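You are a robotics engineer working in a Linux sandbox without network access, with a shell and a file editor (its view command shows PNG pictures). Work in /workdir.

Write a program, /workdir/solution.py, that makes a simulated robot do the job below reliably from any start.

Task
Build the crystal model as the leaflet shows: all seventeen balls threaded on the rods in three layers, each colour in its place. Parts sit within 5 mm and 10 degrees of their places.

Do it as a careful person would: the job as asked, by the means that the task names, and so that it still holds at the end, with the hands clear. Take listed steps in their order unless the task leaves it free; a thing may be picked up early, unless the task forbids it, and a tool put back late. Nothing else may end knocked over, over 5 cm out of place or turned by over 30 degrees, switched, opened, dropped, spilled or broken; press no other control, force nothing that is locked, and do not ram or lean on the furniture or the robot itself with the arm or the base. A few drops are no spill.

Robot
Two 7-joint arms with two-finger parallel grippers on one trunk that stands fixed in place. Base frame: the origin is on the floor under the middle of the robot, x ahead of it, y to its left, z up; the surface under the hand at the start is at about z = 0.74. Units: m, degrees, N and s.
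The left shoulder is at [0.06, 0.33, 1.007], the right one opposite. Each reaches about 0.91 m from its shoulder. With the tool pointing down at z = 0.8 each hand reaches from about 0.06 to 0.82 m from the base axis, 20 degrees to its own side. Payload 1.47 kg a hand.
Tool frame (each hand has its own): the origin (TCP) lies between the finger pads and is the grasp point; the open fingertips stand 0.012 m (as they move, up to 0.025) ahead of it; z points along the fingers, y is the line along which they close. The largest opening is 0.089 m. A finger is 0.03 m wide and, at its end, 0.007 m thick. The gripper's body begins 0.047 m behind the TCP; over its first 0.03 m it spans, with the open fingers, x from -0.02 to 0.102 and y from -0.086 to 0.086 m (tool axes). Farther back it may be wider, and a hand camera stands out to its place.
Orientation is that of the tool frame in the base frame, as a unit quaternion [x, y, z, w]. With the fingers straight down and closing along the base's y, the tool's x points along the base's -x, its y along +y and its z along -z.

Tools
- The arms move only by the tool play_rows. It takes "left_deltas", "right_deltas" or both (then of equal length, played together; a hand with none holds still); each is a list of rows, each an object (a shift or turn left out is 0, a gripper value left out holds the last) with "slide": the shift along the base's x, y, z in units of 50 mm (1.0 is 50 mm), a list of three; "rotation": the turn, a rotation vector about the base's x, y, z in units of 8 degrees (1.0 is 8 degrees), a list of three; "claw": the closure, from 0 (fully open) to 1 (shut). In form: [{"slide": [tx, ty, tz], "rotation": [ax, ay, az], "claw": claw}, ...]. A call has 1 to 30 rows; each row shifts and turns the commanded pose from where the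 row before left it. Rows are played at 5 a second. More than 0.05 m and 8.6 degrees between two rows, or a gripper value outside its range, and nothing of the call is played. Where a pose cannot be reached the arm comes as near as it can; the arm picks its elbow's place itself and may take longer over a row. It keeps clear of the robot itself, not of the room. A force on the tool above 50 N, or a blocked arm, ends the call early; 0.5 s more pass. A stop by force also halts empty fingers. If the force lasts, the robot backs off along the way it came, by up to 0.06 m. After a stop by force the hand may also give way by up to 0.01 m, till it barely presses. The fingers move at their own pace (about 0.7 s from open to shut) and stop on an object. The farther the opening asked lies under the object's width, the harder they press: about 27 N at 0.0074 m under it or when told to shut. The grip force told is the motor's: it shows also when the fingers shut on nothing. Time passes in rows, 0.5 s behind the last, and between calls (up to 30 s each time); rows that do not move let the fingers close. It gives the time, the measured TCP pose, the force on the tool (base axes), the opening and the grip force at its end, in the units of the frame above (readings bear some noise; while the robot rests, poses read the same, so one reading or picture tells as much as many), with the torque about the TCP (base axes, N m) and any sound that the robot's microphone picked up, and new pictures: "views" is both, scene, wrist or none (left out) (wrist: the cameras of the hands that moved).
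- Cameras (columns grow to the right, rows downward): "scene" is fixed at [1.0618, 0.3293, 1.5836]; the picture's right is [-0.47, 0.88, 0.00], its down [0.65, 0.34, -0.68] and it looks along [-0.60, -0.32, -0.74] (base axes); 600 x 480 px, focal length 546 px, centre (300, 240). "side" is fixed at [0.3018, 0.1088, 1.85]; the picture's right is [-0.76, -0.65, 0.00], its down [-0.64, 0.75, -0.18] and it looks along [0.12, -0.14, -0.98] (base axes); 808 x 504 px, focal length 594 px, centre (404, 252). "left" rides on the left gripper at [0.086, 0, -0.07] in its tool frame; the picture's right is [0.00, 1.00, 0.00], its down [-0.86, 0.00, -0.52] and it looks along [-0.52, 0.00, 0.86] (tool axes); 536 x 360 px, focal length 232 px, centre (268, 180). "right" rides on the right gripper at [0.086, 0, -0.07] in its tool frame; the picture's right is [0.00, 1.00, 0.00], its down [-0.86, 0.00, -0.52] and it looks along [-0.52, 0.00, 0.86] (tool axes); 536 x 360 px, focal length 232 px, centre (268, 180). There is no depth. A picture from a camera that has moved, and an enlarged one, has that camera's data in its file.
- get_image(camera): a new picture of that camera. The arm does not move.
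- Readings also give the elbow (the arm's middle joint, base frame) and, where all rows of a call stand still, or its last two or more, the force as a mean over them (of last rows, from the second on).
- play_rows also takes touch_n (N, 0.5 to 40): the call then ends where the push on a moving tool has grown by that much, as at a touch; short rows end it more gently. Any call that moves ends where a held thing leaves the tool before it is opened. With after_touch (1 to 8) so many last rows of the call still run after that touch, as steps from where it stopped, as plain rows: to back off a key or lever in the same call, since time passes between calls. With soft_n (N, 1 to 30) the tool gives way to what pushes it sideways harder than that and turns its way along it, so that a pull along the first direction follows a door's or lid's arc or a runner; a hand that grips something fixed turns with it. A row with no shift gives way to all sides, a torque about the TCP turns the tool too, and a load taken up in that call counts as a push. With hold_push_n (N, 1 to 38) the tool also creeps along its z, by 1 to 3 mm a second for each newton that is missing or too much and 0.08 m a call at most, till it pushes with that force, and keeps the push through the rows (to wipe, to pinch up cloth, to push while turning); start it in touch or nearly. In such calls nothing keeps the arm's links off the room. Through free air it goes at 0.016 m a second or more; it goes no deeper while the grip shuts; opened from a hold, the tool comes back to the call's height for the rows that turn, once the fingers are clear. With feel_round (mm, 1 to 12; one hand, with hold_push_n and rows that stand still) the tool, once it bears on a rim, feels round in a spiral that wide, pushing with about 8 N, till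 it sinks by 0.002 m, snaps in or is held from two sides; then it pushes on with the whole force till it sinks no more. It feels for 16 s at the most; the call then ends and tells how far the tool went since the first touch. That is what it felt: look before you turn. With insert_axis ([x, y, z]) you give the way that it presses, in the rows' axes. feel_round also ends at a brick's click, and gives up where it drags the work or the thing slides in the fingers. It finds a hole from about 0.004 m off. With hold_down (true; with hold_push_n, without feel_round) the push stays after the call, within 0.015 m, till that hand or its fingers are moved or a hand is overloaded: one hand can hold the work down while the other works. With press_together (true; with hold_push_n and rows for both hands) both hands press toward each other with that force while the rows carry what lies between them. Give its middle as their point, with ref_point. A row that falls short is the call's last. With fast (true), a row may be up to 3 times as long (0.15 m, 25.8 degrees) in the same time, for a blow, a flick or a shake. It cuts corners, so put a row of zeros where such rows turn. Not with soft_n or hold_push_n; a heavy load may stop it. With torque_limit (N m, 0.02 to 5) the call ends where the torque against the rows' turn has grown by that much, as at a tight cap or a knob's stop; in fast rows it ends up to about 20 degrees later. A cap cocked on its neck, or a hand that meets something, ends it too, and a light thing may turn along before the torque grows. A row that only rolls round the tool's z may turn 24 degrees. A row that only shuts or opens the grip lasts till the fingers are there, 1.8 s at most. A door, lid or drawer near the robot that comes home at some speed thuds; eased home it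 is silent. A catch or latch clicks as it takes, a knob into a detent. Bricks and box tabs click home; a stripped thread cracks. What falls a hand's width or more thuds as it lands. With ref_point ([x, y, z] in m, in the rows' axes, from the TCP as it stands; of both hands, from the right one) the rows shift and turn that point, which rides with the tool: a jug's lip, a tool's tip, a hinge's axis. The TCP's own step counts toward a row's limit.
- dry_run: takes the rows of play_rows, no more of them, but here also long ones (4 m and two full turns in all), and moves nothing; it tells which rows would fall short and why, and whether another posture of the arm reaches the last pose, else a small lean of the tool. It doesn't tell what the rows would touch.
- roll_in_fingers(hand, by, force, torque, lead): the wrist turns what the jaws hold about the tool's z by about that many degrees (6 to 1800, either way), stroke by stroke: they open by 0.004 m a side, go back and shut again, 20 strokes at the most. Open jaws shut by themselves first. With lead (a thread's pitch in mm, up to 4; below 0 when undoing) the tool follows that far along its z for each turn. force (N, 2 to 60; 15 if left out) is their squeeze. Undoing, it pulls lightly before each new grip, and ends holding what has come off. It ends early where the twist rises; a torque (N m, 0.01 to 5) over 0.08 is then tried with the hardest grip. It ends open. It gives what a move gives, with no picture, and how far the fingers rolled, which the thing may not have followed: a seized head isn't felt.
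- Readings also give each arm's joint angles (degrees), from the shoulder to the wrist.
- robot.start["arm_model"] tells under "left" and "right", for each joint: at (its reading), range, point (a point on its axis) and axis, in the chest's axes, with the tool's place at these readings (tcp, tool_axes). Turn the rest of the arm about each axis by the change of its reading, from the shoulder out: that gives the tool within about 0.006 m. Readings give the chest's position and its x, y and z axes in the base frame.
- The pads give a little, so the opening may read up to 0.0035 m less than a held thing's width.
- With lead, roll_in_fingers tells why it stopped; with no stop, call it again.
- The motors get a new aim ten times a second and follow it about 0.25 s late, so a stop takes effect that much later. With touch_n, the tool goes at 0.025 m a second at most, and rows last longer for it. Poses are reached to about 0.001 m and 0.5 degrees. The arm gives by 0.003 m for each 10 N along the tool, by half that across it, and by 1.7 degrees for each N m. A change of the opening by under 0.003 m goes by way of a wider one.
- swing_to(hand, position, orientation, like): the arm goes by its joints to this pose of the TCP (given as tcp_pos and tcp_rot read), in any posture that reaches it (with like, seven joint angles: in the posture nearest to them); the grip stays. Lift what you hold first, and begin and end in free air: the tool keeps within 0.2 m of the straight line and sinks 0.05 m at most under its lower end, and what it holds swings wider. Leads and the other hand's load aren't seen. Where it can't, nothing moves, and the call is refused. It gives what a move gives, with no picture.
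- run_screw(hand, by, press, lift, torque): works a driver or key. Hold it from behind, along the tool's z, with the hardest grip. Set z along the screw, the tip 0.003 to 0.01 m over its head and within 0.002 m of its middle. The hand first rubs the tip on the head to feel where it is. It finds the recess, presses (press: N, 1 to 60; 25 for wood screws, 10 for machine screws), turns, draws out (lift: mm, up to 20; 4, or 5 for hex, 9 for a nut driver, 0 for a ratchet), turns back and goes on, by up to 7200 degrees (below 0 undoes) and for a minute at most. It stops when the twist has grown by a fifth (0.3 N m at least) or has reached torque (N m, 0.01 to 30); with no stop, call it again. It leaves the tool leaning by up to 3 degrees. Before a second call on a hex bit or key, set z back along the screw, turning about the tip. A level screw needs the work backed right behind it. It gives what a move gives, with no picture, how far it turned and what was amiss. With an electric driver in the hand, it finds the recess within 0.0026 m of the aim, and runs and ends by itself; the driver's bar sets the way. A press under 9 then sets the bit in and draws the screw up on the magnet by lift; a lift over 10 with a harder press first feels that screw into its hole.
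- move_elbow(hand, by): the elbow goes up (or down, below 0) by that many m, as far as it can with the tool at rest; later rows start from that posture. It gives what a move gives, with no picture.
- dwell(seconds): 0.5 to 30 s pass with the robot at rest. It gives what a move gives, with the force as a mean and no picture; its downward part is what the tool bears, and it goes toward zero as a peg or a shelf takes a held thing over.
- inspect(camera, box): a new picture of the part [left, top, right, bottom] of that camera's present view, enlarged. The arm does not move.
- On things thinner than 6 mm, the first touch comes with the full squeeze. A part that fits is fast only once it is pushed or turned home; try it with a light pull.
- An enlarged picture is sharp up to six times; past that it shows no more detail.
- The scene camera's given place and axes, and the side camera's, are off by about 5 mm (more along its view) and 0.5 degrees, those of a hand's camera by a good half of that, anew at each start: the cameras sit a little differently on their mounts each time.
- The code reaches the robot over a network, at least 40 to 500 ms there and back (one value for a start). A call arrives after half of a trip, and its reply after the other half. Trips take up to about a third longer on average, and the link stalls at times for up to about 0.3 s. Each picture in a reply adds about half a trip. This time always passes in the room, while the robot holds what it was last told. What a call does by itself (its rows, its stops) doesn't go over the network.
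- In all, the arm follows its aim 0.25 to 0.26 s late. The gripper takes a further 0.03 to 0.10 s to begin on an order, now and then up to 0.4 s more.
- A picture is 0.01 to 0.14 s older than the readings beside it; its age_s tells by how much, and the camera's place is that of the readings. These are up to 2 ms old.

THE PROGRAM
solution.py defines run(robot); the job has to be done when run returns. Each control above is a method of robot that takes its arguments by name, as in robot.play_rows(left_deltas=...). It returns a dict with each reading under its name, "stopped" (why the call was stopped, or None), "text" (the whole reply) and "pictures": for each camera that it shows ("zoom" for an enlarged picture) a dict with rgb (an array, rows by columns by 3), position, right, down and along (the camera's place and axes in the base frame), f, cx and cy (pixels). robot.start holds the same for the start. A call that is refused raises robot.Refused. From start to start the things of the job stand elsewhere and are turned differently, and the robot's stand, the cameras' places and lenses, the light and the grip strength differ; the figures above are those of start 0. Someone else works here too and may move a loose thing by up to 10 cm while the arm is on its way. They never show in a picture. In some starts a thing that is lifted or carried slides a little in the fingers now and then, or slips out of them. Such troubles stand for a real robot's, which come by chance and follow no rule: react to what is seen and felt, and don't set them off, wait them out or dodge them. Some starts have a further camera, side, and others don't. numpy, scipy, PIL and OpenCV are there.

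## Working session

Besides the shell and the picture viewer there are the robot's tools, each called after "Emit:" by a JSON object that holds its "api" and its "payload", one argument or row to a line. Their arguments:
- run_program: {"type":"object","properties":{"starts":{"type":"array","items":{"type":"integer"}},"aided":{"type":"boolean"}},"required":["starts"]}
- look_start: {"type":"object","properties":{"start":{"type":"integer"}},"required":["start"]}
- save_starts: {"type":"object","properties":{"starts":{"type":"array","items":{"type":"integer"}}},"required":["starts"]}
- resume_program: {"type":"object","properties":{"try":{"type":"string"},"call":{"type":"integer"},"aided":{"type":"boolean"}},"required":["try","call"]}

Start 0 reads:
time: 0.0
left_tcp_pos: [0.436, 0.1551, 1.0092]
left_tcp_rot: [0.0, 1.0, 0.0, 0.0]
left_ft_force: [-0.6, -0.4, 0.4]
left_moment: [0.0, -0.03, 0.01]
left_gripper_width: 0.0887
left_grasp_force: 0.1
left_joint angles: [39.6, -12.2, -13.4, 122.5, -3.0, 69.4, -152.4]
left_elbow: [0.0572, 0.3465, 1.302]
right_tcp_pos: [0.4063, -0.2214, 1.0316]
right_tcp_rot: [0.0, 1.0, 0.0, 0.001]
right_ft_force: [-0.6, 0.8, -0.2]
right_moment: [-0.03, -0.02, 0.0]
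right_gripper_width: 0.0887
right_grasp_force: 0.1
right_joint angles: [78.2, -36.7, -46.8, 127.1, -26.3, 80.9, -137.9]
right_elbow: [0.0673, -0.4813, 1.2638]
chest position: [-0.0002, 0.0, 1.0071]
chest axes: [[1.0, 0.0004, 0.0], [-0.0004, 1.0, 0.0], [0.0, 0.0, 1.0]]
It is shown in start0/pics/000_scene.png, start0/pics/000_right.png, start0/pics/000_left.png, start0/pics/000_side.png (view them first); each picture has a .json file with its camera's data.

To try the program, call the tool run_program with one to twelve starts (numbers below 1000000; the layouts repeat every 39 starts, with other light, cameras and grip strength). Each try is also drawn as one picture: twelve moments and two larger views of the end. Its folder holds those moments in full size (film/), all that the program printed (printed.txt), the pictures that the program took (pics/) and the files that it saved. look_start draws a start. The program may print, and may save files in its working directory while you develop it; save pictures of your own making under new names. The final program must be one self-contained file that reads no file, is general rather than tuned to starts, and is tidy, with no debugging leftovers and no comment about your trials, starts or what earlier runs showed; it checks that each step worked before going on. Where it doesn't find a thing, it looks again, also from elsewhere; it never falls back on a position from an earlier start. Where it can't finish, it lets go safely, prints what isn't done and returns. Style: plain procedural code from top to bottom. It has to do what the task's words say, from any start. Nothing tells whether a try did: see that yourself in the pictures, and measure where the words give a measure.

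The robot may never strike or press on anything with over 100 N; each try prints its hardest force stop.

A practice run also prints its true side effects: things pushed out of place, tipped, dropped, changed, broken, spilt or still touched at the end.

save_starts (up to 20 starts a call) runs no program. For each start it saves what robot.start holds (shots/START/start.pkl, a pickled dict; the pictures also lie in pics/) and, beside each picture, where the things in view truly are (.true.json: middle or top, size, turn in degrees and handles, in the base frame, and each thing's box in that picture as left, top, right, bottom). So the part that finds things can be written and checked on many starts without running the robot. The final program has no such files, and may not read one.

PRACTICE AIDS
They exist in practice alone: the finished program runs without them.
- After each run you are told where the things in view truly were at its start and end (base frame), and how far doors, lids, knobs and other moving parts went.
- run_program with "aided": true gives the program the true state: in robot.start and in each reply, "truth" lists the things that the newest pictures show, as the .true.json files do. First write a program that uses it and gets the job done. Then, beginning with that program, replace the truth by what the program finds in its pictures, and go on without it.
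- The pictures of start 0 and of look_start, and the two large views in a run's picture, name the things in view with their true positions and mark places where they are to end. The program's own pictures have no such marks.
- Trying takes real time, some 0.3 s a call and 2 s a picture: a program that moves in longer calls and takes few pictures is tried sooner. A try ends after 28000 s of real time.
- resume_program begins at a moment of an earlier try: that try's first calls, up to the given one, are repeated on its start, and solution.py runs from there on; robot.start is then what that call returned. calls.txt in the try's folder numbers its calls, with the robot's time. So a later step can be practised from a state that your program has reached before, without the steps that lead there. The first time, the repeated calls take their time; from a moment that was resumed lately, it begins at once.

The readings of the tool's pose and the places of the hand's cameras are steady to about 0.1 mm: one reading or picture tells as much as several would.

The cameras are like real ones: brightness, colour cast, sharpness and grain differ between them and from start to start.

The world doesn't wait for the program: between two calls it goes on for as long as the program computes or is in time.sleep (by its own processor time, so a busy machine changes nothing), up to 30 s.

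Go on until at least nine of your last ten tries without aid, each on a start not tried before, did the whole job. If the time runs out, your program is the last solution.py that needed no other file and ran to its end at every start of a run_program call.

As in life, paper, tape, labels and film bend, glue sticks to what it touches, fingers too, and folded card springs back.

```bash
cd /workdir; ls -laR . | head -60; nproc; python3 -V; cat start0/pics/*.json
```

```text
.:
total 16
drwxr-xr-x  4 agent agent 4096 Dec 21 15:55 .
drwxr-xr-x 22 root  root  4096 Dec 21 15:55 ..
drwxr-xr-x  2 agent agent 4096 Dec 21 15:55 pics
drwxr-xr-x  3 agent agent 4096 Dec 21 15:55 start0

./pics:
total 8
drwxr-xr-x 2 agent agent 4096 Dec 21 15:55 .
drwxr-xr-x 4 agent agent 4096 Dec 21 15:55 ..

./start0:
total 12
drwxr-xr-x 3 agent agent 4096 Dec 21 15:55 .
drwxr-xr-x 4 agent agent 4096 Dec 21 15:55 ..
drwxr-xr-x 2 agent agent 4096 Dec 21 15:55 pics

./start0/pics:
total 1472
drwxr-xr-x 2 agent agent   4096 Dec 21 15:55 .
drwxr-xr-x 3 agent agent   4096 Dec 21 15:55 ..
-rw-r--r-- 1 agent agent    193 Jan  1  1970 000_left.json
-rw-r--r-- 1 agent agent 267852 Jan  1  1970 000_left.png
-rw-r--r-- 1 agent agent    196 Jan  1  1970 000_right.json
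-rw-r--r-- 1 agent agent 245357 Jan  1  1970 000_right.png
-rw-r--r-- 1 agent agent    198 Jan  1  1970 000_scene.json
-rw-r--r-- 1 agent agent 404217 Jan  1  1970 000_scene.png
-rw-r--r-- 1 agent agent    195 Jan  1  1970 000_side.json
-rw-r--r-- 1 agent agent 559096 Jan  1  1970 000_side.png
2
Python 3.13.15
{"position": [0.35, 0.155, 1.0784], "right": [-0.0008, 1.0, -0.0005], "down": [0.8563, 0.001, 0.5165], "along": [0.5165, -0.0001, -0.8563], "f": 231.6, "cx": 268.0, "cy": 180.0, "age_s": 0.036}{"position": [0.3195, -0.2219, 1.1006], "right": [0.0001, 1.0, -0.001], "down": [0.8557, 0.0005, 0.5174], "along": [0.5174, -0.0009, -0.8557], "f": 231.6, "cx": 268.0, "cy": 180.0, "age_s": 0.029}{"position": [1.0618, 0.3293, 1.5836], "right": [-0.4661, 0.8848, 0.0], "down": [0.6507, 0.3428, -0.6775], "along": [-0.5995, -0.3158, -0.7355], "f": 545.6, "cx": 300.0, "cy": 240.0, "age_s": 0.043}{"position": [0.3018, 0.1088, 1.85], "right": [-0.7614, -0.6483, 0.0], "down": [-0.6372, 0.7485, -0.1836], "along": [0.119, -0.1398, -0.983], "f": 593.8, "cx": 404.0, "cy": 252.0, "age_s": 0.058}
```

View /workdir/start0/pics/000_scene.png

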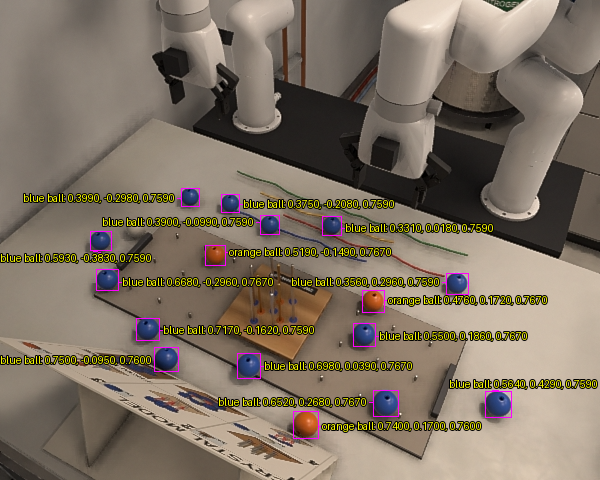

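View /workdir/start0/pics/000_right.png

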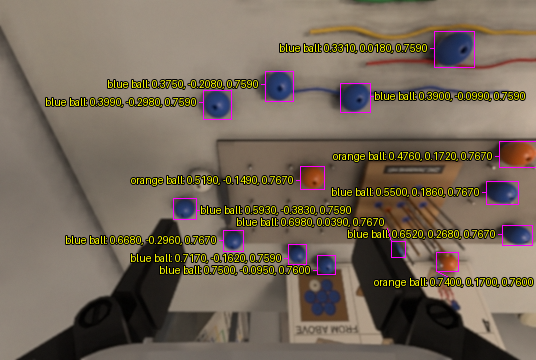

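View /workdir/start0/pics/000_left.png

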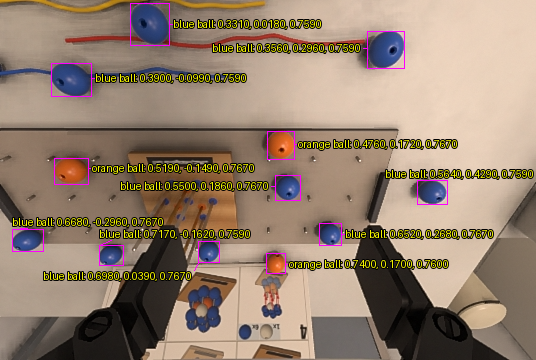

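View /workdir/start0/pics/000_side.png

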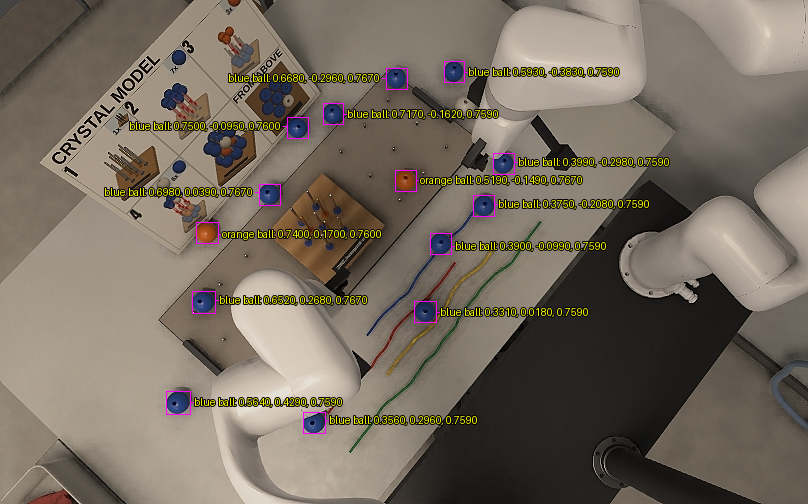

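Emit:
{"api": "save_starts", "payload": {
  "starts": [0,1,2,3,4,5,6,7,8,9,10,11,12,13,14,15,16,17,18,19]
}}

```text
shots/0: start.pkl, pics/000_scene.true.json, pics/000_right.true.json, pics/000_left.true.json, pics/000_side.true.json
shots/1: start.pkl, pics/000_scene.true.json, pics/000_right.true.json, pics/000_left.true.json, pics/000_side.true.json
shots/2: start.pkl, pics/000_scene.true.json, pics/000_right.true.json, pics/000_left.true.json, pics/000_side.true.json
shots/3: start.pkl, pics/000_scene.true.json, pics/000_right.true.json, pics/000_left.true.json, pics/000_side.true.json
shots/4: start.pkl, pics/000_scene.true.json, pics/000_right.true.json, pics/000_left.true.json, pics/000_side.true.json
shots/5: start.pkl, pics/000_scene.true.json, pics/000_right.true.json, pics/000_left.true.json, pics/000_side.true.json
shots/6: start.pkl, pics/000_scene.true.json, pics/000_right.true.json, pics/000_left.true.json, pics/000_side.true.json
shots/7: start.pkl, pics/000_scene.true.json, pics/000_right.true.json, pics/000_left.true.json, pics/000_side.true.json
shots/8: start.pkl, pics/000_scene.true.json, pics/000_right.true.json, pics/000_left.true.json, pics/000_side.true.json
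shots/9: start.pkl, pics/000_scene.true.json, pics/000_right.true.json, pics/000_left.true.json, pics/000_side.true.json
shots/10: start.pkl, pics/000_scene.true.json, pics/000_right.true.json, pics/000_left.true.json, pics/000_side.true.json
shots/11: start.pkl, pics/000_scene.true.json, pics/000_right.true.json, pics/000_left.true.json, pics/000_side.true.json
shots/12: start.pkl, pics/000_scene.true.json, pics/000_right.true.json, pics/000_left.true.json, pics/000_side.true.json
shots/13: start.pkl, pics/000_scene.true.json, pics/000_right.true.json, pics/000_left.true.json, pics/000_side.true.json
shots/14: start.pkl, pics/000_scene.true.json, pics/000_right.true.json, pics/000_left.true.json, pics/000_side.true.json
shots/15: start.pkl, pics/000_scene.true.json, pics/000_right.true.json, pics/000_left.true.json, pics/000_side.true.json
shots/16: start.pkl, pics/000_scene.true.json, pics/000_right.true.json, pics/000_left.true.json, pics/000_side.true.json
shots/17: start.pkl, pics/000_scene.true.json, pics/000_right.true.json, pics/000_left.true.json, pics/000_side.true.json
shots/18: start.pkl, pics/000_scene.true.json, pics/000_right.true.json, pics/000_left.true.json, pics/000_side.true.json
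shots/19: start.pkl, pics/000_scene.true.json, pics/000_right.true.json, pics/000_left.true.json, pics/000_side.true.json
```

Emit:
{"api": "look_start", "payload": {
  "start": 1
}}

```text
time: 0.0
left_tcp_pos: [0.437, 0.1521, 1.0703]
left_tcp_rot: [0.0, 1.0, 0.0, 0.0]
left_ft_force: [-1.5, 0.3, -0.2]
left_moment: [0.01, 0.03, -0.01]
left_gripper_width: 0.0888
left_grasp_force: 0.0
left_joint angles: [40.1, -12.5, -13.1, 112.8, -2.9, 79.4, -152.2]
left_elbow: [0.0577, 0.3481, 1.307]
right_tcp_pos: [0.5713, -0.3388, 1.0296]
right_tcp_rot: [0.001, 1.0, 0.0, 0.001]
right_ft_force: [-0.2, 0.7, 0.0]
right_moment: [-0.01, -0.01, 0.0]
right_gripper_width: 0.0887
right_grasp_force: 0.1
right_joint angles: [110.1, -39.1, -87.1, 96.7, -39.1, 86.6, -153.4]
right_elbow: [0.1738, -0.4818, 1.2357]
chest position: [0.0001, 0.0002, 1.0069]
chest axes: [[1.0, 0.0, 0.0], [0.0, 1.0, 0.0], [0.0, 0.0, 1.0]]
pictures: runs/002_start1/pics/000_scene.png, runs/002_start1/pics/000_right.png, runs/002_start1/pics/000_left.png, runs/002_start1/pics/000_side.png
```

Emit:
{"api": "save_starts", "payload": {
  "starts": [20,21,22,23,24,25,26,27,28,29,30,31,32,33,34,35,36,37,38,39]
}}

```text
shots/20: start.pkl, pics/000_scene.true.json, pics/000_right.true.json, pics/000_left.true.json, pics/000_side.true.json
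shots/21: start.pkl, pics/000_scene.true.json, pics/000_right.true.json, pics/000_left.true.json, pics/000_side.true.json
shots/22: start.pkl, pics/000_scene.true.json, pics/000_right.true.json, pics/000_left.true.json, pics/000_side.true.json
shots/23: start.pkl, pics/000_scene.true.json, pics/000_right.true.json, pics/000_left.true.json, pics/000_side.true.json
shots/24: start.pkl, pics/000_scene.true.json, pics/000_right.true.json, pics/000_left.true.json, pics/000_side.true.json
shots/25: start.pkl, pics/000_scene.true.json, pics/000_right.true.json, pics/000_left.true.json, pics/000_side.true.json
shots/26: start.pkl, pics/000_scene.true.json, pics/000_right.true.json, pics/000_left.true.json, pics/000_side.true.json
shots/27: start.pkl, pics/000_scene.true.json, pics/000_right.true.json, pics/000_left.true.json, pics/000_side.true.json
shots/28: start.pkl, pics/000_scene.true.json, pics/000_right.true.json, pics/000_left.true.json, pics/000_side.true.json
shots/29: start.pkl, pics/000_scene.true.json, pics/000_right.true.json, pics/000_left.true.json, pics/000_side.true.json
shots/30: start.pkl, pics/000_scene.true.json, pics/000_right.true.json, pics/000_left.true.json, pics/000_side.true.json
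shots/31: start.pkl, pics/000_scene.true.json, pics/000_right.true.json, pics/000_left.true.json, pics/000_side.true.json
shots/32: start.pkl, pics/000_scene.true.json, pics/000_right.true.json, pics/000_left.true.json, pics/000_side.true.json
shots/33: start.pkl, pics/000_scene.true.json, pics/000_right.true.json, pics/000_left.true.json, pics/000_side.true.json
shots/34: start.pkl, pics/000_scene.true.json, pics/000_right.true.json, pics/000_left.true.json, pics/000_side.true.json
shots/35: start.pkl, pics/000_scene.true.json, pics/000_right.true.json, pics/000_left.true.json, pics/000_side.true.json
shots/36: start.pkl, pics/000_scene.true.json, pics/000_right.true.json, pics/000_left.true.json, pics/000_side.true.json
shots/37: start.pkl, pics/000_scene.true.json, pics/000_right.true.json, pics/000_left.true.json, pics/000_side.true.json
shots/38: start.pkl, pics/000_scene.true.json, pics/000_right.true.json, pics/000_left.true.json, pics/000_side.true.json
shots/39: start.pkl, pics/000_scene.true.json, pics/000_right.true.json, pics/000_left.true.json, pics/000_side.true.json
```

```bash
cd /workdir; ls shots/0 shots/0/pics; cat shots/0/pics/000_scene.true.json; echo; python3 -c "
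import pickle
s=pickle.load(open('shots/0/start.pkl','rb'))
for k,v in s.items():
    if k=='pictures':
        for c,p in v.items(): print(c,{a:(b if a!='rgb' else b.shape) for a,b in p.items()})
    else: print(k,v)
"; free -g; pip list 2>/dev/null
```

```text
shots/0:
pics
start.pkl

shots/0/pics:
000_left.json
000_left.png
000_left.true.json
000_right.json
000_right.png
000_right.true.json
000_scene.json
000_scene.png
000_scene.true.json
000_side.json
000_side.png
000_side.true.json
{"time_s": 0.0, "things": [{"name": "blue ball", "centre": [0.331, 0.018, 0.759], "size": [0.04, 0.04, 0.039], "yaw": 98.0, "tilt": 0, "foot_top_z": [0.74, 0.779], "box": [322, 216, 341, 235]}, {"name": "blue ball", "centre": [0.652, 0.268, 0.767], "size": [0.04, 0.04, 0.039], "yaw": -55.0, "tilt": 0, "foot_top_z": [0.748, 0.787], "box": [373, 390, 398, 416]}, {"name": "blue ball", "centre": [0.717, -0.162, 0.759], "size": [0.04, 0.04, 0.039], "yaw": -174.0, "tilt": 0, "foot_top_z": [0.74, 0.779], "box": [136, 318, 159, 340]}, {"name": "blue ball", "centre": [0.698, 0.039, 0.767], "size": [0.04, 0.04, 0.039], "yaw": 119.0, "tilt": 0, "foot_top_z": [0.748, 0.787], "box": [237, 353, 260, 378]}, {"name": "blue ball", "centre": [0.356, 0.296, 0.759], "size": [0.04, 0.04, 0.039], "yaw": 49.0, "tilt": 0, "foot_top_z": [0.74, 0.779], "box": [446, 273, 468, 294]}, {"name": "blue ball", "centre": [0.668, -0.296, 0.767], "size": [0.04, 0.04, 0.039], "yaw": 17.0, "tilt": 0, "foot_top_z": [0.748, 0.787], "box": [96, 269, 118, 290]}, {"name": "blue ball", "centre": [0.75, -0.095, 0.76], "size": [0.04, 0.04, 0.039], "yaw": 165.0, "tilt": 157, "foot_top_z": [0.732, 0.788], "box": [154, 347, 178, 371]}, {"name": "orange ball", "centre": [0.519, -0.149, 0.767], "size": [0.04, 0.04, 0.039], "yaw": 69.0, "tilt":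 0, "foot_top_z": [0.748, 0.787], "box": [205, 245, 225, 265]}, {"name": "orange ball", "centre": [0.74, 0.17, 0.76], "size": [0.04, 0.04, 0.039], "yaw": -159.0, "tilt": 80, "foot_top_z": [0.735, 0.785], "box": [293, 411, 318, 438]}, {"name": "orange ball", "centre": [0.476, 0.172, 0.767], "size": [0.04, 0.04, 0.039], "yaw": -126.0, "tilt": 0, "foot_top_z": [0.748, 0.787], "box": [362, 290, 384, 312]}, {"name": "blue ball", "centre": [0.593, -0.383, 0.759], "size": [0.04, 0.04, 0.039], "yaw": 43.0, "tilt": 0, "foot_top_z": [0.74, 0.779], "box": [90, 231, 111, 250]}, {"name": "blue ball", "centre": [0.375, -0.208, 0.759], "size": [0.04, 0.04, 0.039], "yaw": -119.0, "tilt": 0, "foot_top_z": [0.74, 0.779], "box": [221, 194, 239, 212]}, {"name": "blue ball", "centre": [0.399, -0.298, 0.759], "size": [0.04, 0.04, 0.039], "yaw": -72.0, "tilt": 0, "foot_top_z": [0.74, 0.779], "box": [181, 188, 199, 206]}, {"name": "blue ball", "centre": [0.564, 0.429, 0.759], "size": [0.04, 0.04, 0.039], "yaw": 52.0, "tilt": 0, "foot_top_z": [0.74, 0.779], "box": [485, 391, 511, 417]}, {"name": "blue ball", "centre": [0.55, 0.186, 0.767], "size": [0.04, 0.04, 0.039], "yaw": -64.0, "tilt": 0, "foot_top_z": [0.748, 0.787], "box": [353, 323, 375, 346]}, {"name": "blue ball", "centre": [0.39, -0.099, 0.759], "size": [0.04, 0.04, 0.039], "yaw": -128.0, "tilt": 0, "foot_top_z": [0.74, 0.779], "box": [260, 215, 279, 234]}]}
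stopped None
text time: 0.0
left_tcp_pos: [0.436, 0.1551, 1.0092]
left_tcp_rot: [0.0, 1.0, 0.0, 0.0]
left_ft_force: [-0.6, -0.4, 0.4]
left_moment: [0.0, -0.03, 0.01]
left_gripper_width: 0.0887
left_grasp_force: 0.1
left_joint angles: [39.6, -12.2, -13.4, 122.5, -3.0, 69.4, -152.4]
left_elbow: [0.0572, 0.3465, 1.302]
right_tcp_pos: [0.4063, -0.2214, 1.0316]
right_tcp_rot: [0.0, 1.0, 0.0, 0.001]
right_ft_force: [-0.6, 0.8, -0.2]
right_moment: [-0.03, -0.02, 0.0]
right_gripper_width: 0.0887
right_grasp_force: 0.1
right_joint angles: [78.2, -36.7, -46.8, 127.1, -26.3, 80.9, -137.9]
right_elbow: [0.0673, -0.4813, 1.2638]
chest position: [-0.0002, 0.0, 1.0071]
chest axes: [[1.0, 0.0004, 0.0], [-0.0004, 1.0, 0.0], [0.0, 0.0, 1.0]]
time 0.0
left_tcp_pos [0.436, 0.1551, 1.0092]
left_tcp_rot [0.0, 1.0, 0.0, 0.0]
left_ft_force [-0.6, -0.4, 0.4]
left_moment [0.0, -0.03, 0.01]
left_gripper_width 0.0887
left_grasp_force 0.1
left_joint angles [39.6, -12.2, -13.4, 122.5, -3.0, 69.4, -152.4]
left_elbow [0.0572, 0.3465, 1.302]
right_tcp_pos [0.4063, -0.2214, 1.0316]
right_tcp_rot [0.0, 1.0, 0.0, 0.001]
right_ft_force [-0.6, 0.8, -0.2]
right_moment [-0.03, -0.02, 0.0]
right_gripper_width 0.0887
right_grasp_force 0.1
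right_joint angles [78.2, -36.7, -46.8, 127.1, -26.3, 80.9, -137.9]
right_elbow [0.0673, -0.4813, 1.2638]
chest position [-0.0002, 0.0, 1.0071]
chest axes [[1.0, 0.0004, 0.0], [-0.0004, 1.0, 0.0], [0.0, 0.0, 1.0]]
scene {'position': array([1.0618, 0.3293, 1.5836]), 'right': array([-0.4661,  0.8848,  0.    ]), 'down': array([ 0.6507,  0.3428, -0.6775]), 'along': array([-0.5995, -0.3158, -0.7355]), 'f': 545.6, 'cx': 300.0, 'cy': 240.0, 'age_s': 0.043, 'rgb': (480, 600, 3)}
right {'position': array([ 0.3195, -0.2219,  1.1006]), 'right': array([ 1.e-04,  1.e+00, -1.e-03]), 'down': array([8.557e-01, 5.000e-04, 5.174e-01]), 'along': array([ 0.5174, -0.0009, -0.8557]), 'f': 231.6, 'cx': 268.0, 'cy': 180.0, 'age_s': 0.029, 'rgb': (360, 536, 3)}
left {'position': array([0.35  , 0.155 , 1.0784]), 'right': array([-8.e-04,  1.e+00, -5.e-04]), 'down': array([0.8563, 0.001 , 0.5165]), 'along': array([ 5.165e-01, -1.000e-04, -8.563e-01]), 'f': 231.6, 'cx': 268.0, 'cy': 180.0, 'age_s': 0.036, 'rgb': (360, 536, 3)}
side {'position': array([0.3018, 0.1088, 1.85  ]), 'right': array([-0.7614, -0.6483,  0.    ]), 'down': array([-0.6372,  0.7485, -0.1836]), 'along': array([ 0.119 , -0.1398, -0.983 ]), 'f': 593.8, 'cx': 404.0, 'cy': 252.0, 'age_s': 0.058, 'rgb': (504, 808, 3)}
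arm_model {'left': {'at': [39.63, -12.21, -13.44, 122.55, -3.01, 69.37, -152.44], 'range': [[-175.0, 175.0], [-116.0, 118.0], [-175.0, 175.0], [-3.0, 181.0], [-175.0, 175.0], [-95.0, 178.0], [-175.0, 175.0]], 'point': [[0.06, 0.33, 0.0], [0.06, 0.33, 0.0], [0.0123, 0.3695, 0.2864], [0.0585, 0.3471, 0.2972], [0.3688, 0.1899, 0.2489], [0.3688, 0.1899, 0.2489], [0.4362, 0.1548, 0.1519]], 'axis': [[0.0, 0.0, -1.0], [0.6378, 0.7702, 0.0], [0.1629, -0.1349, -0.9774], [0.4453, 0.894, -0.0492], [-0.8298, 0.4327, 0.3524], [0.4623, 0.8867, 0.0], [0.0001, -0.0001, 1.0]], 'slides': [False, False, False, False, False, False, False], 'tcp': [0.4361, 0.1548, 0.0021], 'tool_axes': [[-1.0, -0.0005, 0.0001], [-0.0005, 1.0, 0.0001], [-0.0001, 0.0001, -1.0]]}, 'right': {'at': [78.17, -36.71, -46.83, 127.07, -26.25, 80.95, -137.9], 'range': [[-175.0, 175.0], [-116.0, 118.0], [-175.0, 175.0], [-3.0, 181.0], [-175.0, 175.0], [-95.0, 178.0], [-175.0, 175.0]], 'point': [[0.06, -0.33, 0.0], [0.06, -0.33, 0.0], [0.0241, -0.5014, 0.2349], [0.0675, -0.4811, 0.2564], [0.3496, -0.2725, 0.2713], [0.3496, -0.2725, 0.2713], [0.4061, -0.2216, 0.1743]], 'axis': [[0.0, 0.0, 1.0], [-0.9788, 0.2049, 0.0], [-0.1225, -0.585, 0.8017], [-0.5498, 0.7125, 0.4359], [0.7331, 0.6617, -0.157], [-0.6701, 0.7422, -0.001], [0.001, -0.0004, -1.0]], 'slides': [False, False, False, False, False, False, False], 'tcp': [0.4063, -0.2217, 0.0245], 'tool_axes': [[-1.0, 0.0004, -0.0009], [0.0004, 1.0, -0.0004], [0.001, -0.0004, -1.0]]}}
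               total        used        free      shared  buff/cache   available
Mem:               3           0           3           0           0           3
Swap:              0           0           0
```

```bash
cd /workdir; mkdir -p dev tmp; cat > dev/mont.py <<'E'
import sys,cv2,numpy as np
def mont(files,cols,out,scale=1.0,labels=None):
    ims=[cv2.imread(f) if isinstance(f,str) else f for f in files]
    ims=[cv2.resize(i,None,fx=scale,fy=scale,interpolation=cv2.INTER_AREA if scale<1 else cv2.INTER_CUBIC) for i in ims]
    h=max(i.shape[0] for i in ims);w=max(i.shape[1] for i in ims)
    rows=(len(ims)+cols-1)//cols
    M=np.zeros((rows*h,cols*w,3),np.uint8)
    for k,i in enumerate(ims):
        M[k//cols*h:k//cols*h+i.shape[0],k%cols*w:k%cols*w+i.shape[1]]=i
        if labels: cv2.putText(M,str(labels[k]),(k%cols*w+4,k//cols*h+16),0,0.55,(0,255,0),1,cv2.LINE_AA)
    cv2.imwrite(out,M)
if __name__=='__main__':
    import os
    f=sys.argv[4:]
    mont(f,int(sys.argv[2]),sys.argv[1],float(sys.argv[3]),[os.path.basename(x)[:-4] for x in f])
E
python3 -c "
import sys; sys.path.insert(0,'dev')
from mont import mont
mont([f'shots/{i}/pics/000_scene.png' for i in range(0,9)],3,'tmp/a.png',1,list(range(9)))
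mont([f'shots/{i}/pics/000_side.png' for i in range(0,6)],2,'tmp/b.png',1,list(range(9)))
"; python3 -c "import cv2,scipy,numpy;print(cv2.__version__,scipy.__version__,numpy.__version__)"; python3 -c "import torch"; python3 -c "import sklearn"; which gcc g++ cc
```

```text
4.12.0 1.16.1 2.3.5Traceback (most recent call last):
  File "<string>", line 1, in <module>
    import torch
ModuleNotFoundError: No module named 'torch'
Traceback (most recent call last):
  File "<string>", line 1, in <module>
    import sklearn
ModuleNotFoundError: No module named 'sklearn'
which: no gcc in (/usr/local/sbin:/usr/local/bin:/usr/sbin:/usr/bin:/sbin:/bin)
which: no g++ in (/usr/local/sbin:/usr/local/bin:/usr/sbin:/usr/bin:/sbin:/bin)
which: no cc in (/usr/local/sbin:/usr/local/bin:/usr/sbin:/usr/bin:/sbin:/bin)
```

View /workdir/tmp/a.png

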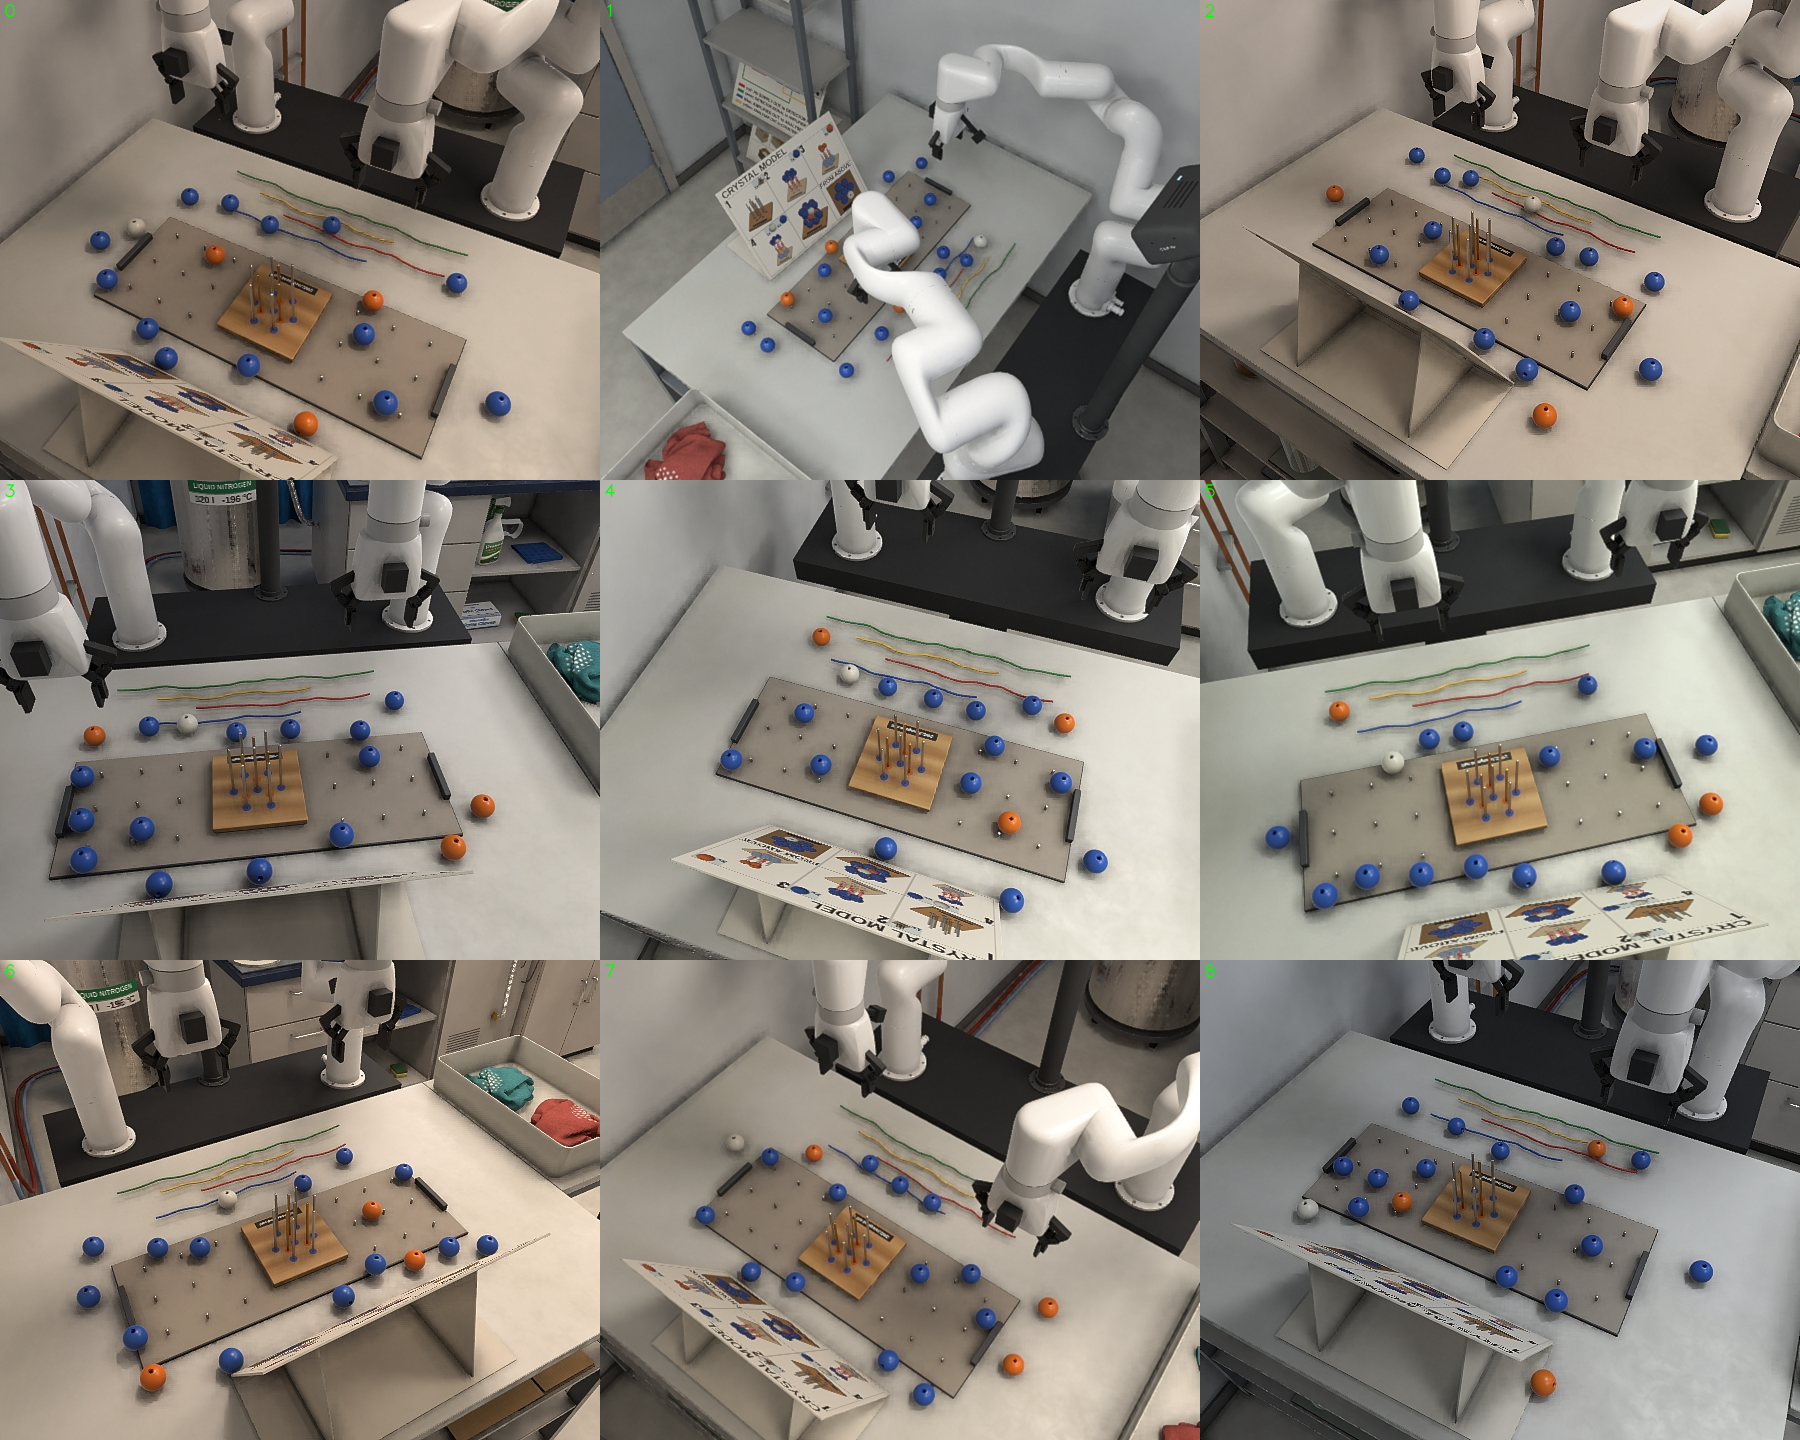

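View /workdir/tmp/b.png

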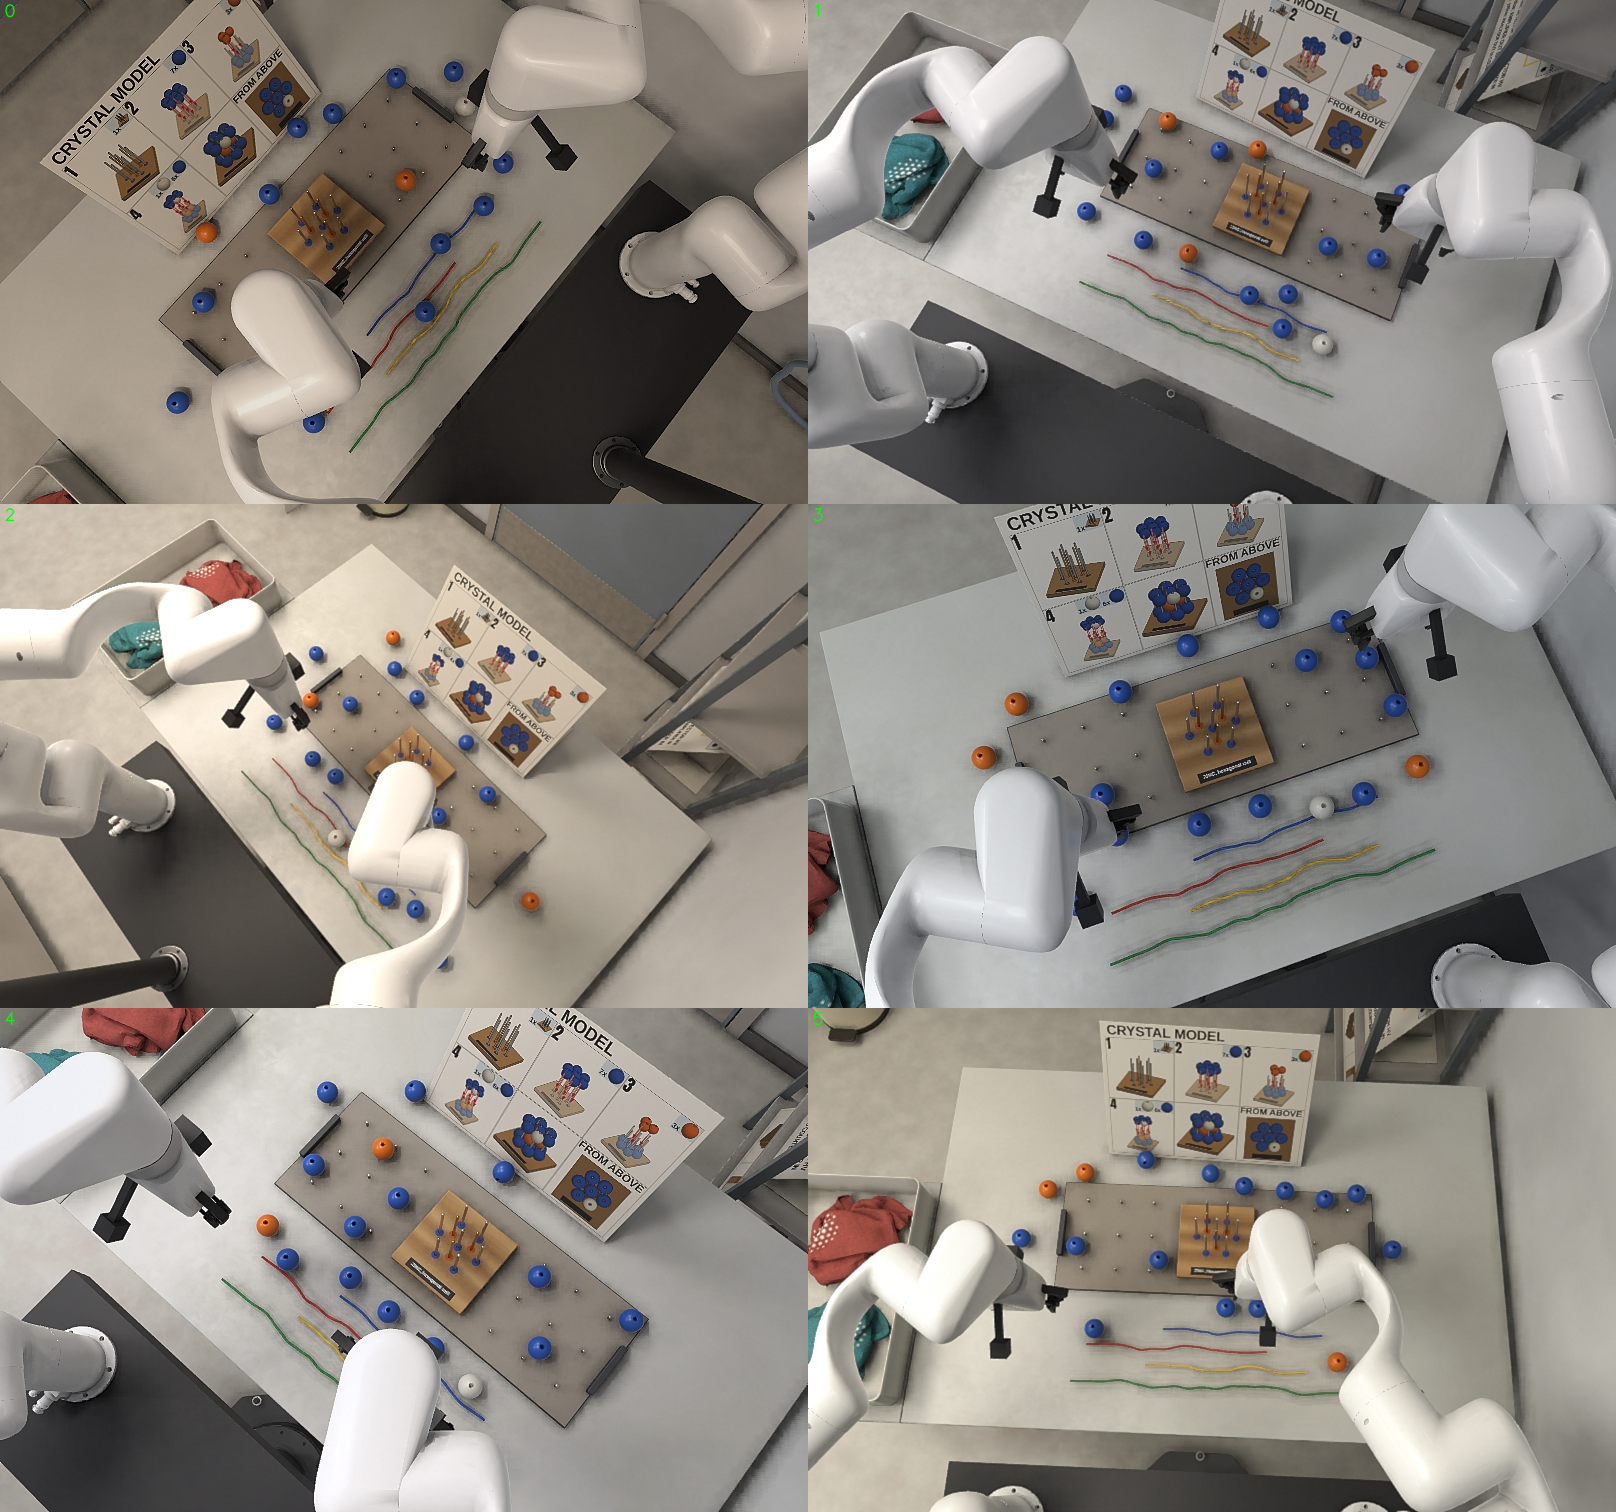

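```bash
cd /workdir; cat > dev/truth.py <<'E'
import json,glob
def truth(s):
    out={}
    for f in glob.glob(f'/workdir/shots/{s}/pics/*.true.json'):
        for t in json.load(open(f))['things']:
            out[(t['name'],tuple(t.get('centre',t.get('top',[]))))]=t
    return list(out.values())
if __name__=='__main__':
    import collections,os
    for s in range(40):
        T=truth(s)
        print(s,dict(collections.Counter(t['name'] for t in T)),[(t['centre'],t['tilt']) for t in T if t.get('tilt',0)>0], os.path.exists(f'/workdir/shots/{s}/pics/000_side.png'))
E
python3 dev/truth.py
cat > solution.py <<'E'
import numpy as np
def run(robot):
    robot.inspect(camera='side', box=[30,0,330,260])
    robot.inspect(camera='side', box=[220,50,330,150])
    robot.inspect(camera='side', box=[130,70,280,220])
    robot.inspect(camera='side', box=[260,165,390,290])
    robot.inspect(camera='scene', box=[210,250,340,370])
    robot.inspect(camera='left', box=[110,140,260,260])
    r=robot.inspect(camera='left', box=[120,260,340,360])
    print(r['text']); print({k:v for k,v in r['pictures']['zoom'].items() if k!='rgb'}, r['pictures']['zoom']['rgb'].shape)
    print(r.keys())
    print(robot.start.get('truth'))
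E
```

```text
0 {'blue ball': 13, 'orange ball': 3} [([0.75, -0.095, 0.76], 157), ([0.74, 0.17, 0.76], 80)] True
1 {'blue ball': 13, 'orange ball': 3} [([0.725, 0.188, 0.768], 2)] True
2 {'blue ball': 13, 'orange ball': 3} [([0.733, 0.199, 0.76], 61), ([0.579, 0.196, 0.768], 1), ([0.722, -0.074, 0.76], 61)] True
3 {'blue ball': 13, 'orange ball': 3} [([0.641, -0.27, 0.768], 2), ([0.734, -0.088, 0.76], 61), ([0.739, -0.238, 0.76], 72)] True
4 {'blue ball': 13, 'orange ball': 3} [([0.792, -0.004, 0.76], 100), ([0.81, 0.219, 0.76], 155)] True
5 {'blue ball': 13, 'orange ball': 3} [([0.777, -0.012, 0.76], 61), ([0.803, 0.129, 0.76], 134)] True
6 {'blue ball': 13, 'orange ball': 3} [([0.755, -0.279, 0.76], 134), ([0.729, -0.058, 0.76], 80)] True
7 {'blue ball': 13, 'orange ball': 3} [([0.73, -0.213, 0.76], 80), ([0.716, 0.117, 0.759], 63)] True
8 {'blue ball': 13, 'orange ball': 3} [([0.831, 0.273, 0.76], 119), ([0.398, -0.125, 0.76], 80)] True
9 {'blue ball': 13, 'orange ball': 3} [([0.812, 0.196, 0.76], 119), ([0.792, -0.027, 0.759], 79)] True
10 {'blue ball': 13, 'orange ball': 3} [([0.753, 0.048, 0.76], 133), ([0.298, -0.273, 0.76], 138), ([0.414, -0.032, 0.759], 118)] True
11 {'blue ball': 13, 'orange ball': 3} [([0.752, 0.172, 0.76], 137), ([0.728, -0.06, 0.76], 80), ([0.649, -0.304, 0.768], 1), ([0.723, 0.034, 0.76], 42)] True
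12 {'blue ball': 13, 'orange ball': 3} [([0.751, -0.172, 0.76], 137)] True
13 {'blue ball': 13, 'orange ball': 3} [([0.684, 0.318, 0.759], 180), ([0.717, -0.268, 0.76], 61), ([0.747, -0.06, 0.76], 138)] True
14 {'blue ball': 13, 'orange ball': 3} [([0.497, -0.295, 0.76], 80), ([0.737, 0.005, 0.76], 119), ([0.74, 0.182, 0.759], 78)] True
15 {'blue ball': 13, 'orange ball': 3} [([0.734, 0.033, 0.76], 100), ([0.478, 0.438, 0.76], 119)] True
16 {'blue ball': 13, 'orange ball': 3} [([0.544, 0.339, 0.76], 100), ([0.732, 0.478, 0.76], 138), ([0.772, -0.223, 0.76], 61)] True
17 {'blue ball': 13, 'orange ball': 3} [] True
18 {'blue ball': 13, 'orange ball': 3} [([0.382, 0.308, 0.76], 119), ([0.739, 0.13, 0.76], 75)] True
19 {'blue ball': 13, 'orange ball': 3} [([0.788, -0.041, 0.76], 100)] True
20 {'blue ball': 13, 'orange ball': 3} [([0.788, -0.037, 0.76], 119), ([0.441, -0.139, 0.759], 180)] True
21 {'blue ball': 13, 'orange ball': 3} [([0.73, -0.032, 0.76], 80), ([0.735, -0.227, 0.76], 80)] True
22 {'blue ball': 13, 'orange ball': 3} [] True
23 {'blue ball': 13, 'orange ball': 3} [([0.744, -0.058, 0.76], 119), ([0.747, 0.01, 0.759], 99), ([0.734, 0.408, 0.76], 42)] True
24 {'blue ball': 13, 'orange ball': 3} [([0.793, 0.142, 0.759], 118), ([0.704, 0.366, 0.768], 1)] True
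25 {'blue ball': 13, 'orange ball': 3} [([0.661, 0.135, 0.768], 2)] True
26 {'blue ball': 13, 'orange ball': 3} [([0.739, -0.05, 0.759], 78)] True
27 {'blue ball': 13, 'orange ball': 3} [([0.561, 0.163, 0.768], 2), ([0.752, -0.122, 0.76], 138), ([0.288, -0.222, 0.76], 138), ([0.514, -0.417, 0.76], 42)] True
28 {'blue ball': 13, 'orange ball': 3} [([0.72, 0.513, 0.76], 119), ([0.754, -0.055, 0.76], 168)] True
29 {'blue ball': 13, 'orange ball': 3} [([0.725, -0.198, 0.76], 61)] True
30 {'blue ball': 13, 'orange ball': 3} [([0.742, 0.004, 0.759], 99)] True
31 {'blue ball': 13, 'orange ball': 3} [([0.352, 0.412, 0.76], 42), ([0.743, 0.089, 0.759], 98)] True
32 {'blue ball': 13, 'orange ball': 3} [([0.739, 0.027, 0.76], 80), ([0.706, 0.356, 0.76], 42), ([0.746, -0.106, 0.759], 118)] True
33 {'blue ball': 13, 'orange ball': 3} [([0.743, 0.108, 0.76], 135), ([0.689, 0.638, 0.759], 180)] True
34 {'blue ball': 13, 'orange ball': 3} [([0.664, -0.116, 0.768], 1), ([0.74, 0.269, 0.76], 100), ([0.75, 0.111, 0.76], 152), ([0.75, 0.039, 0.76], 135)] True
35 {'blue ball': 13, 'orange ball': 3} [] True
36 {'blue ball': 13, 'orange ball': 3} [([0.521, -0.078, 0.768], 2), ([0.754, 0.127, 0.76], 134), ([0.754, 0.059, 0.76], 137)] True
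37 {'blue ball': 13, 'orange ball': 3} [([0.673, -0.293, 0.768], 2), ([0.718, 0.11, 0.76], 61), ([0.52, -0.221, 0.768], 2), ([0.287, -0.18, 0.76], 138), ([0.721, -0.066, 0.76], 89)] True
38 {'blue ball': 13, 'orange ball': 3} [] True
39 {'blue ball': 13, 'orange ball': 3} [([0.75, -0.095, 0.76], 157), ([0.74, 0.17, 0.76], 80)] True
```

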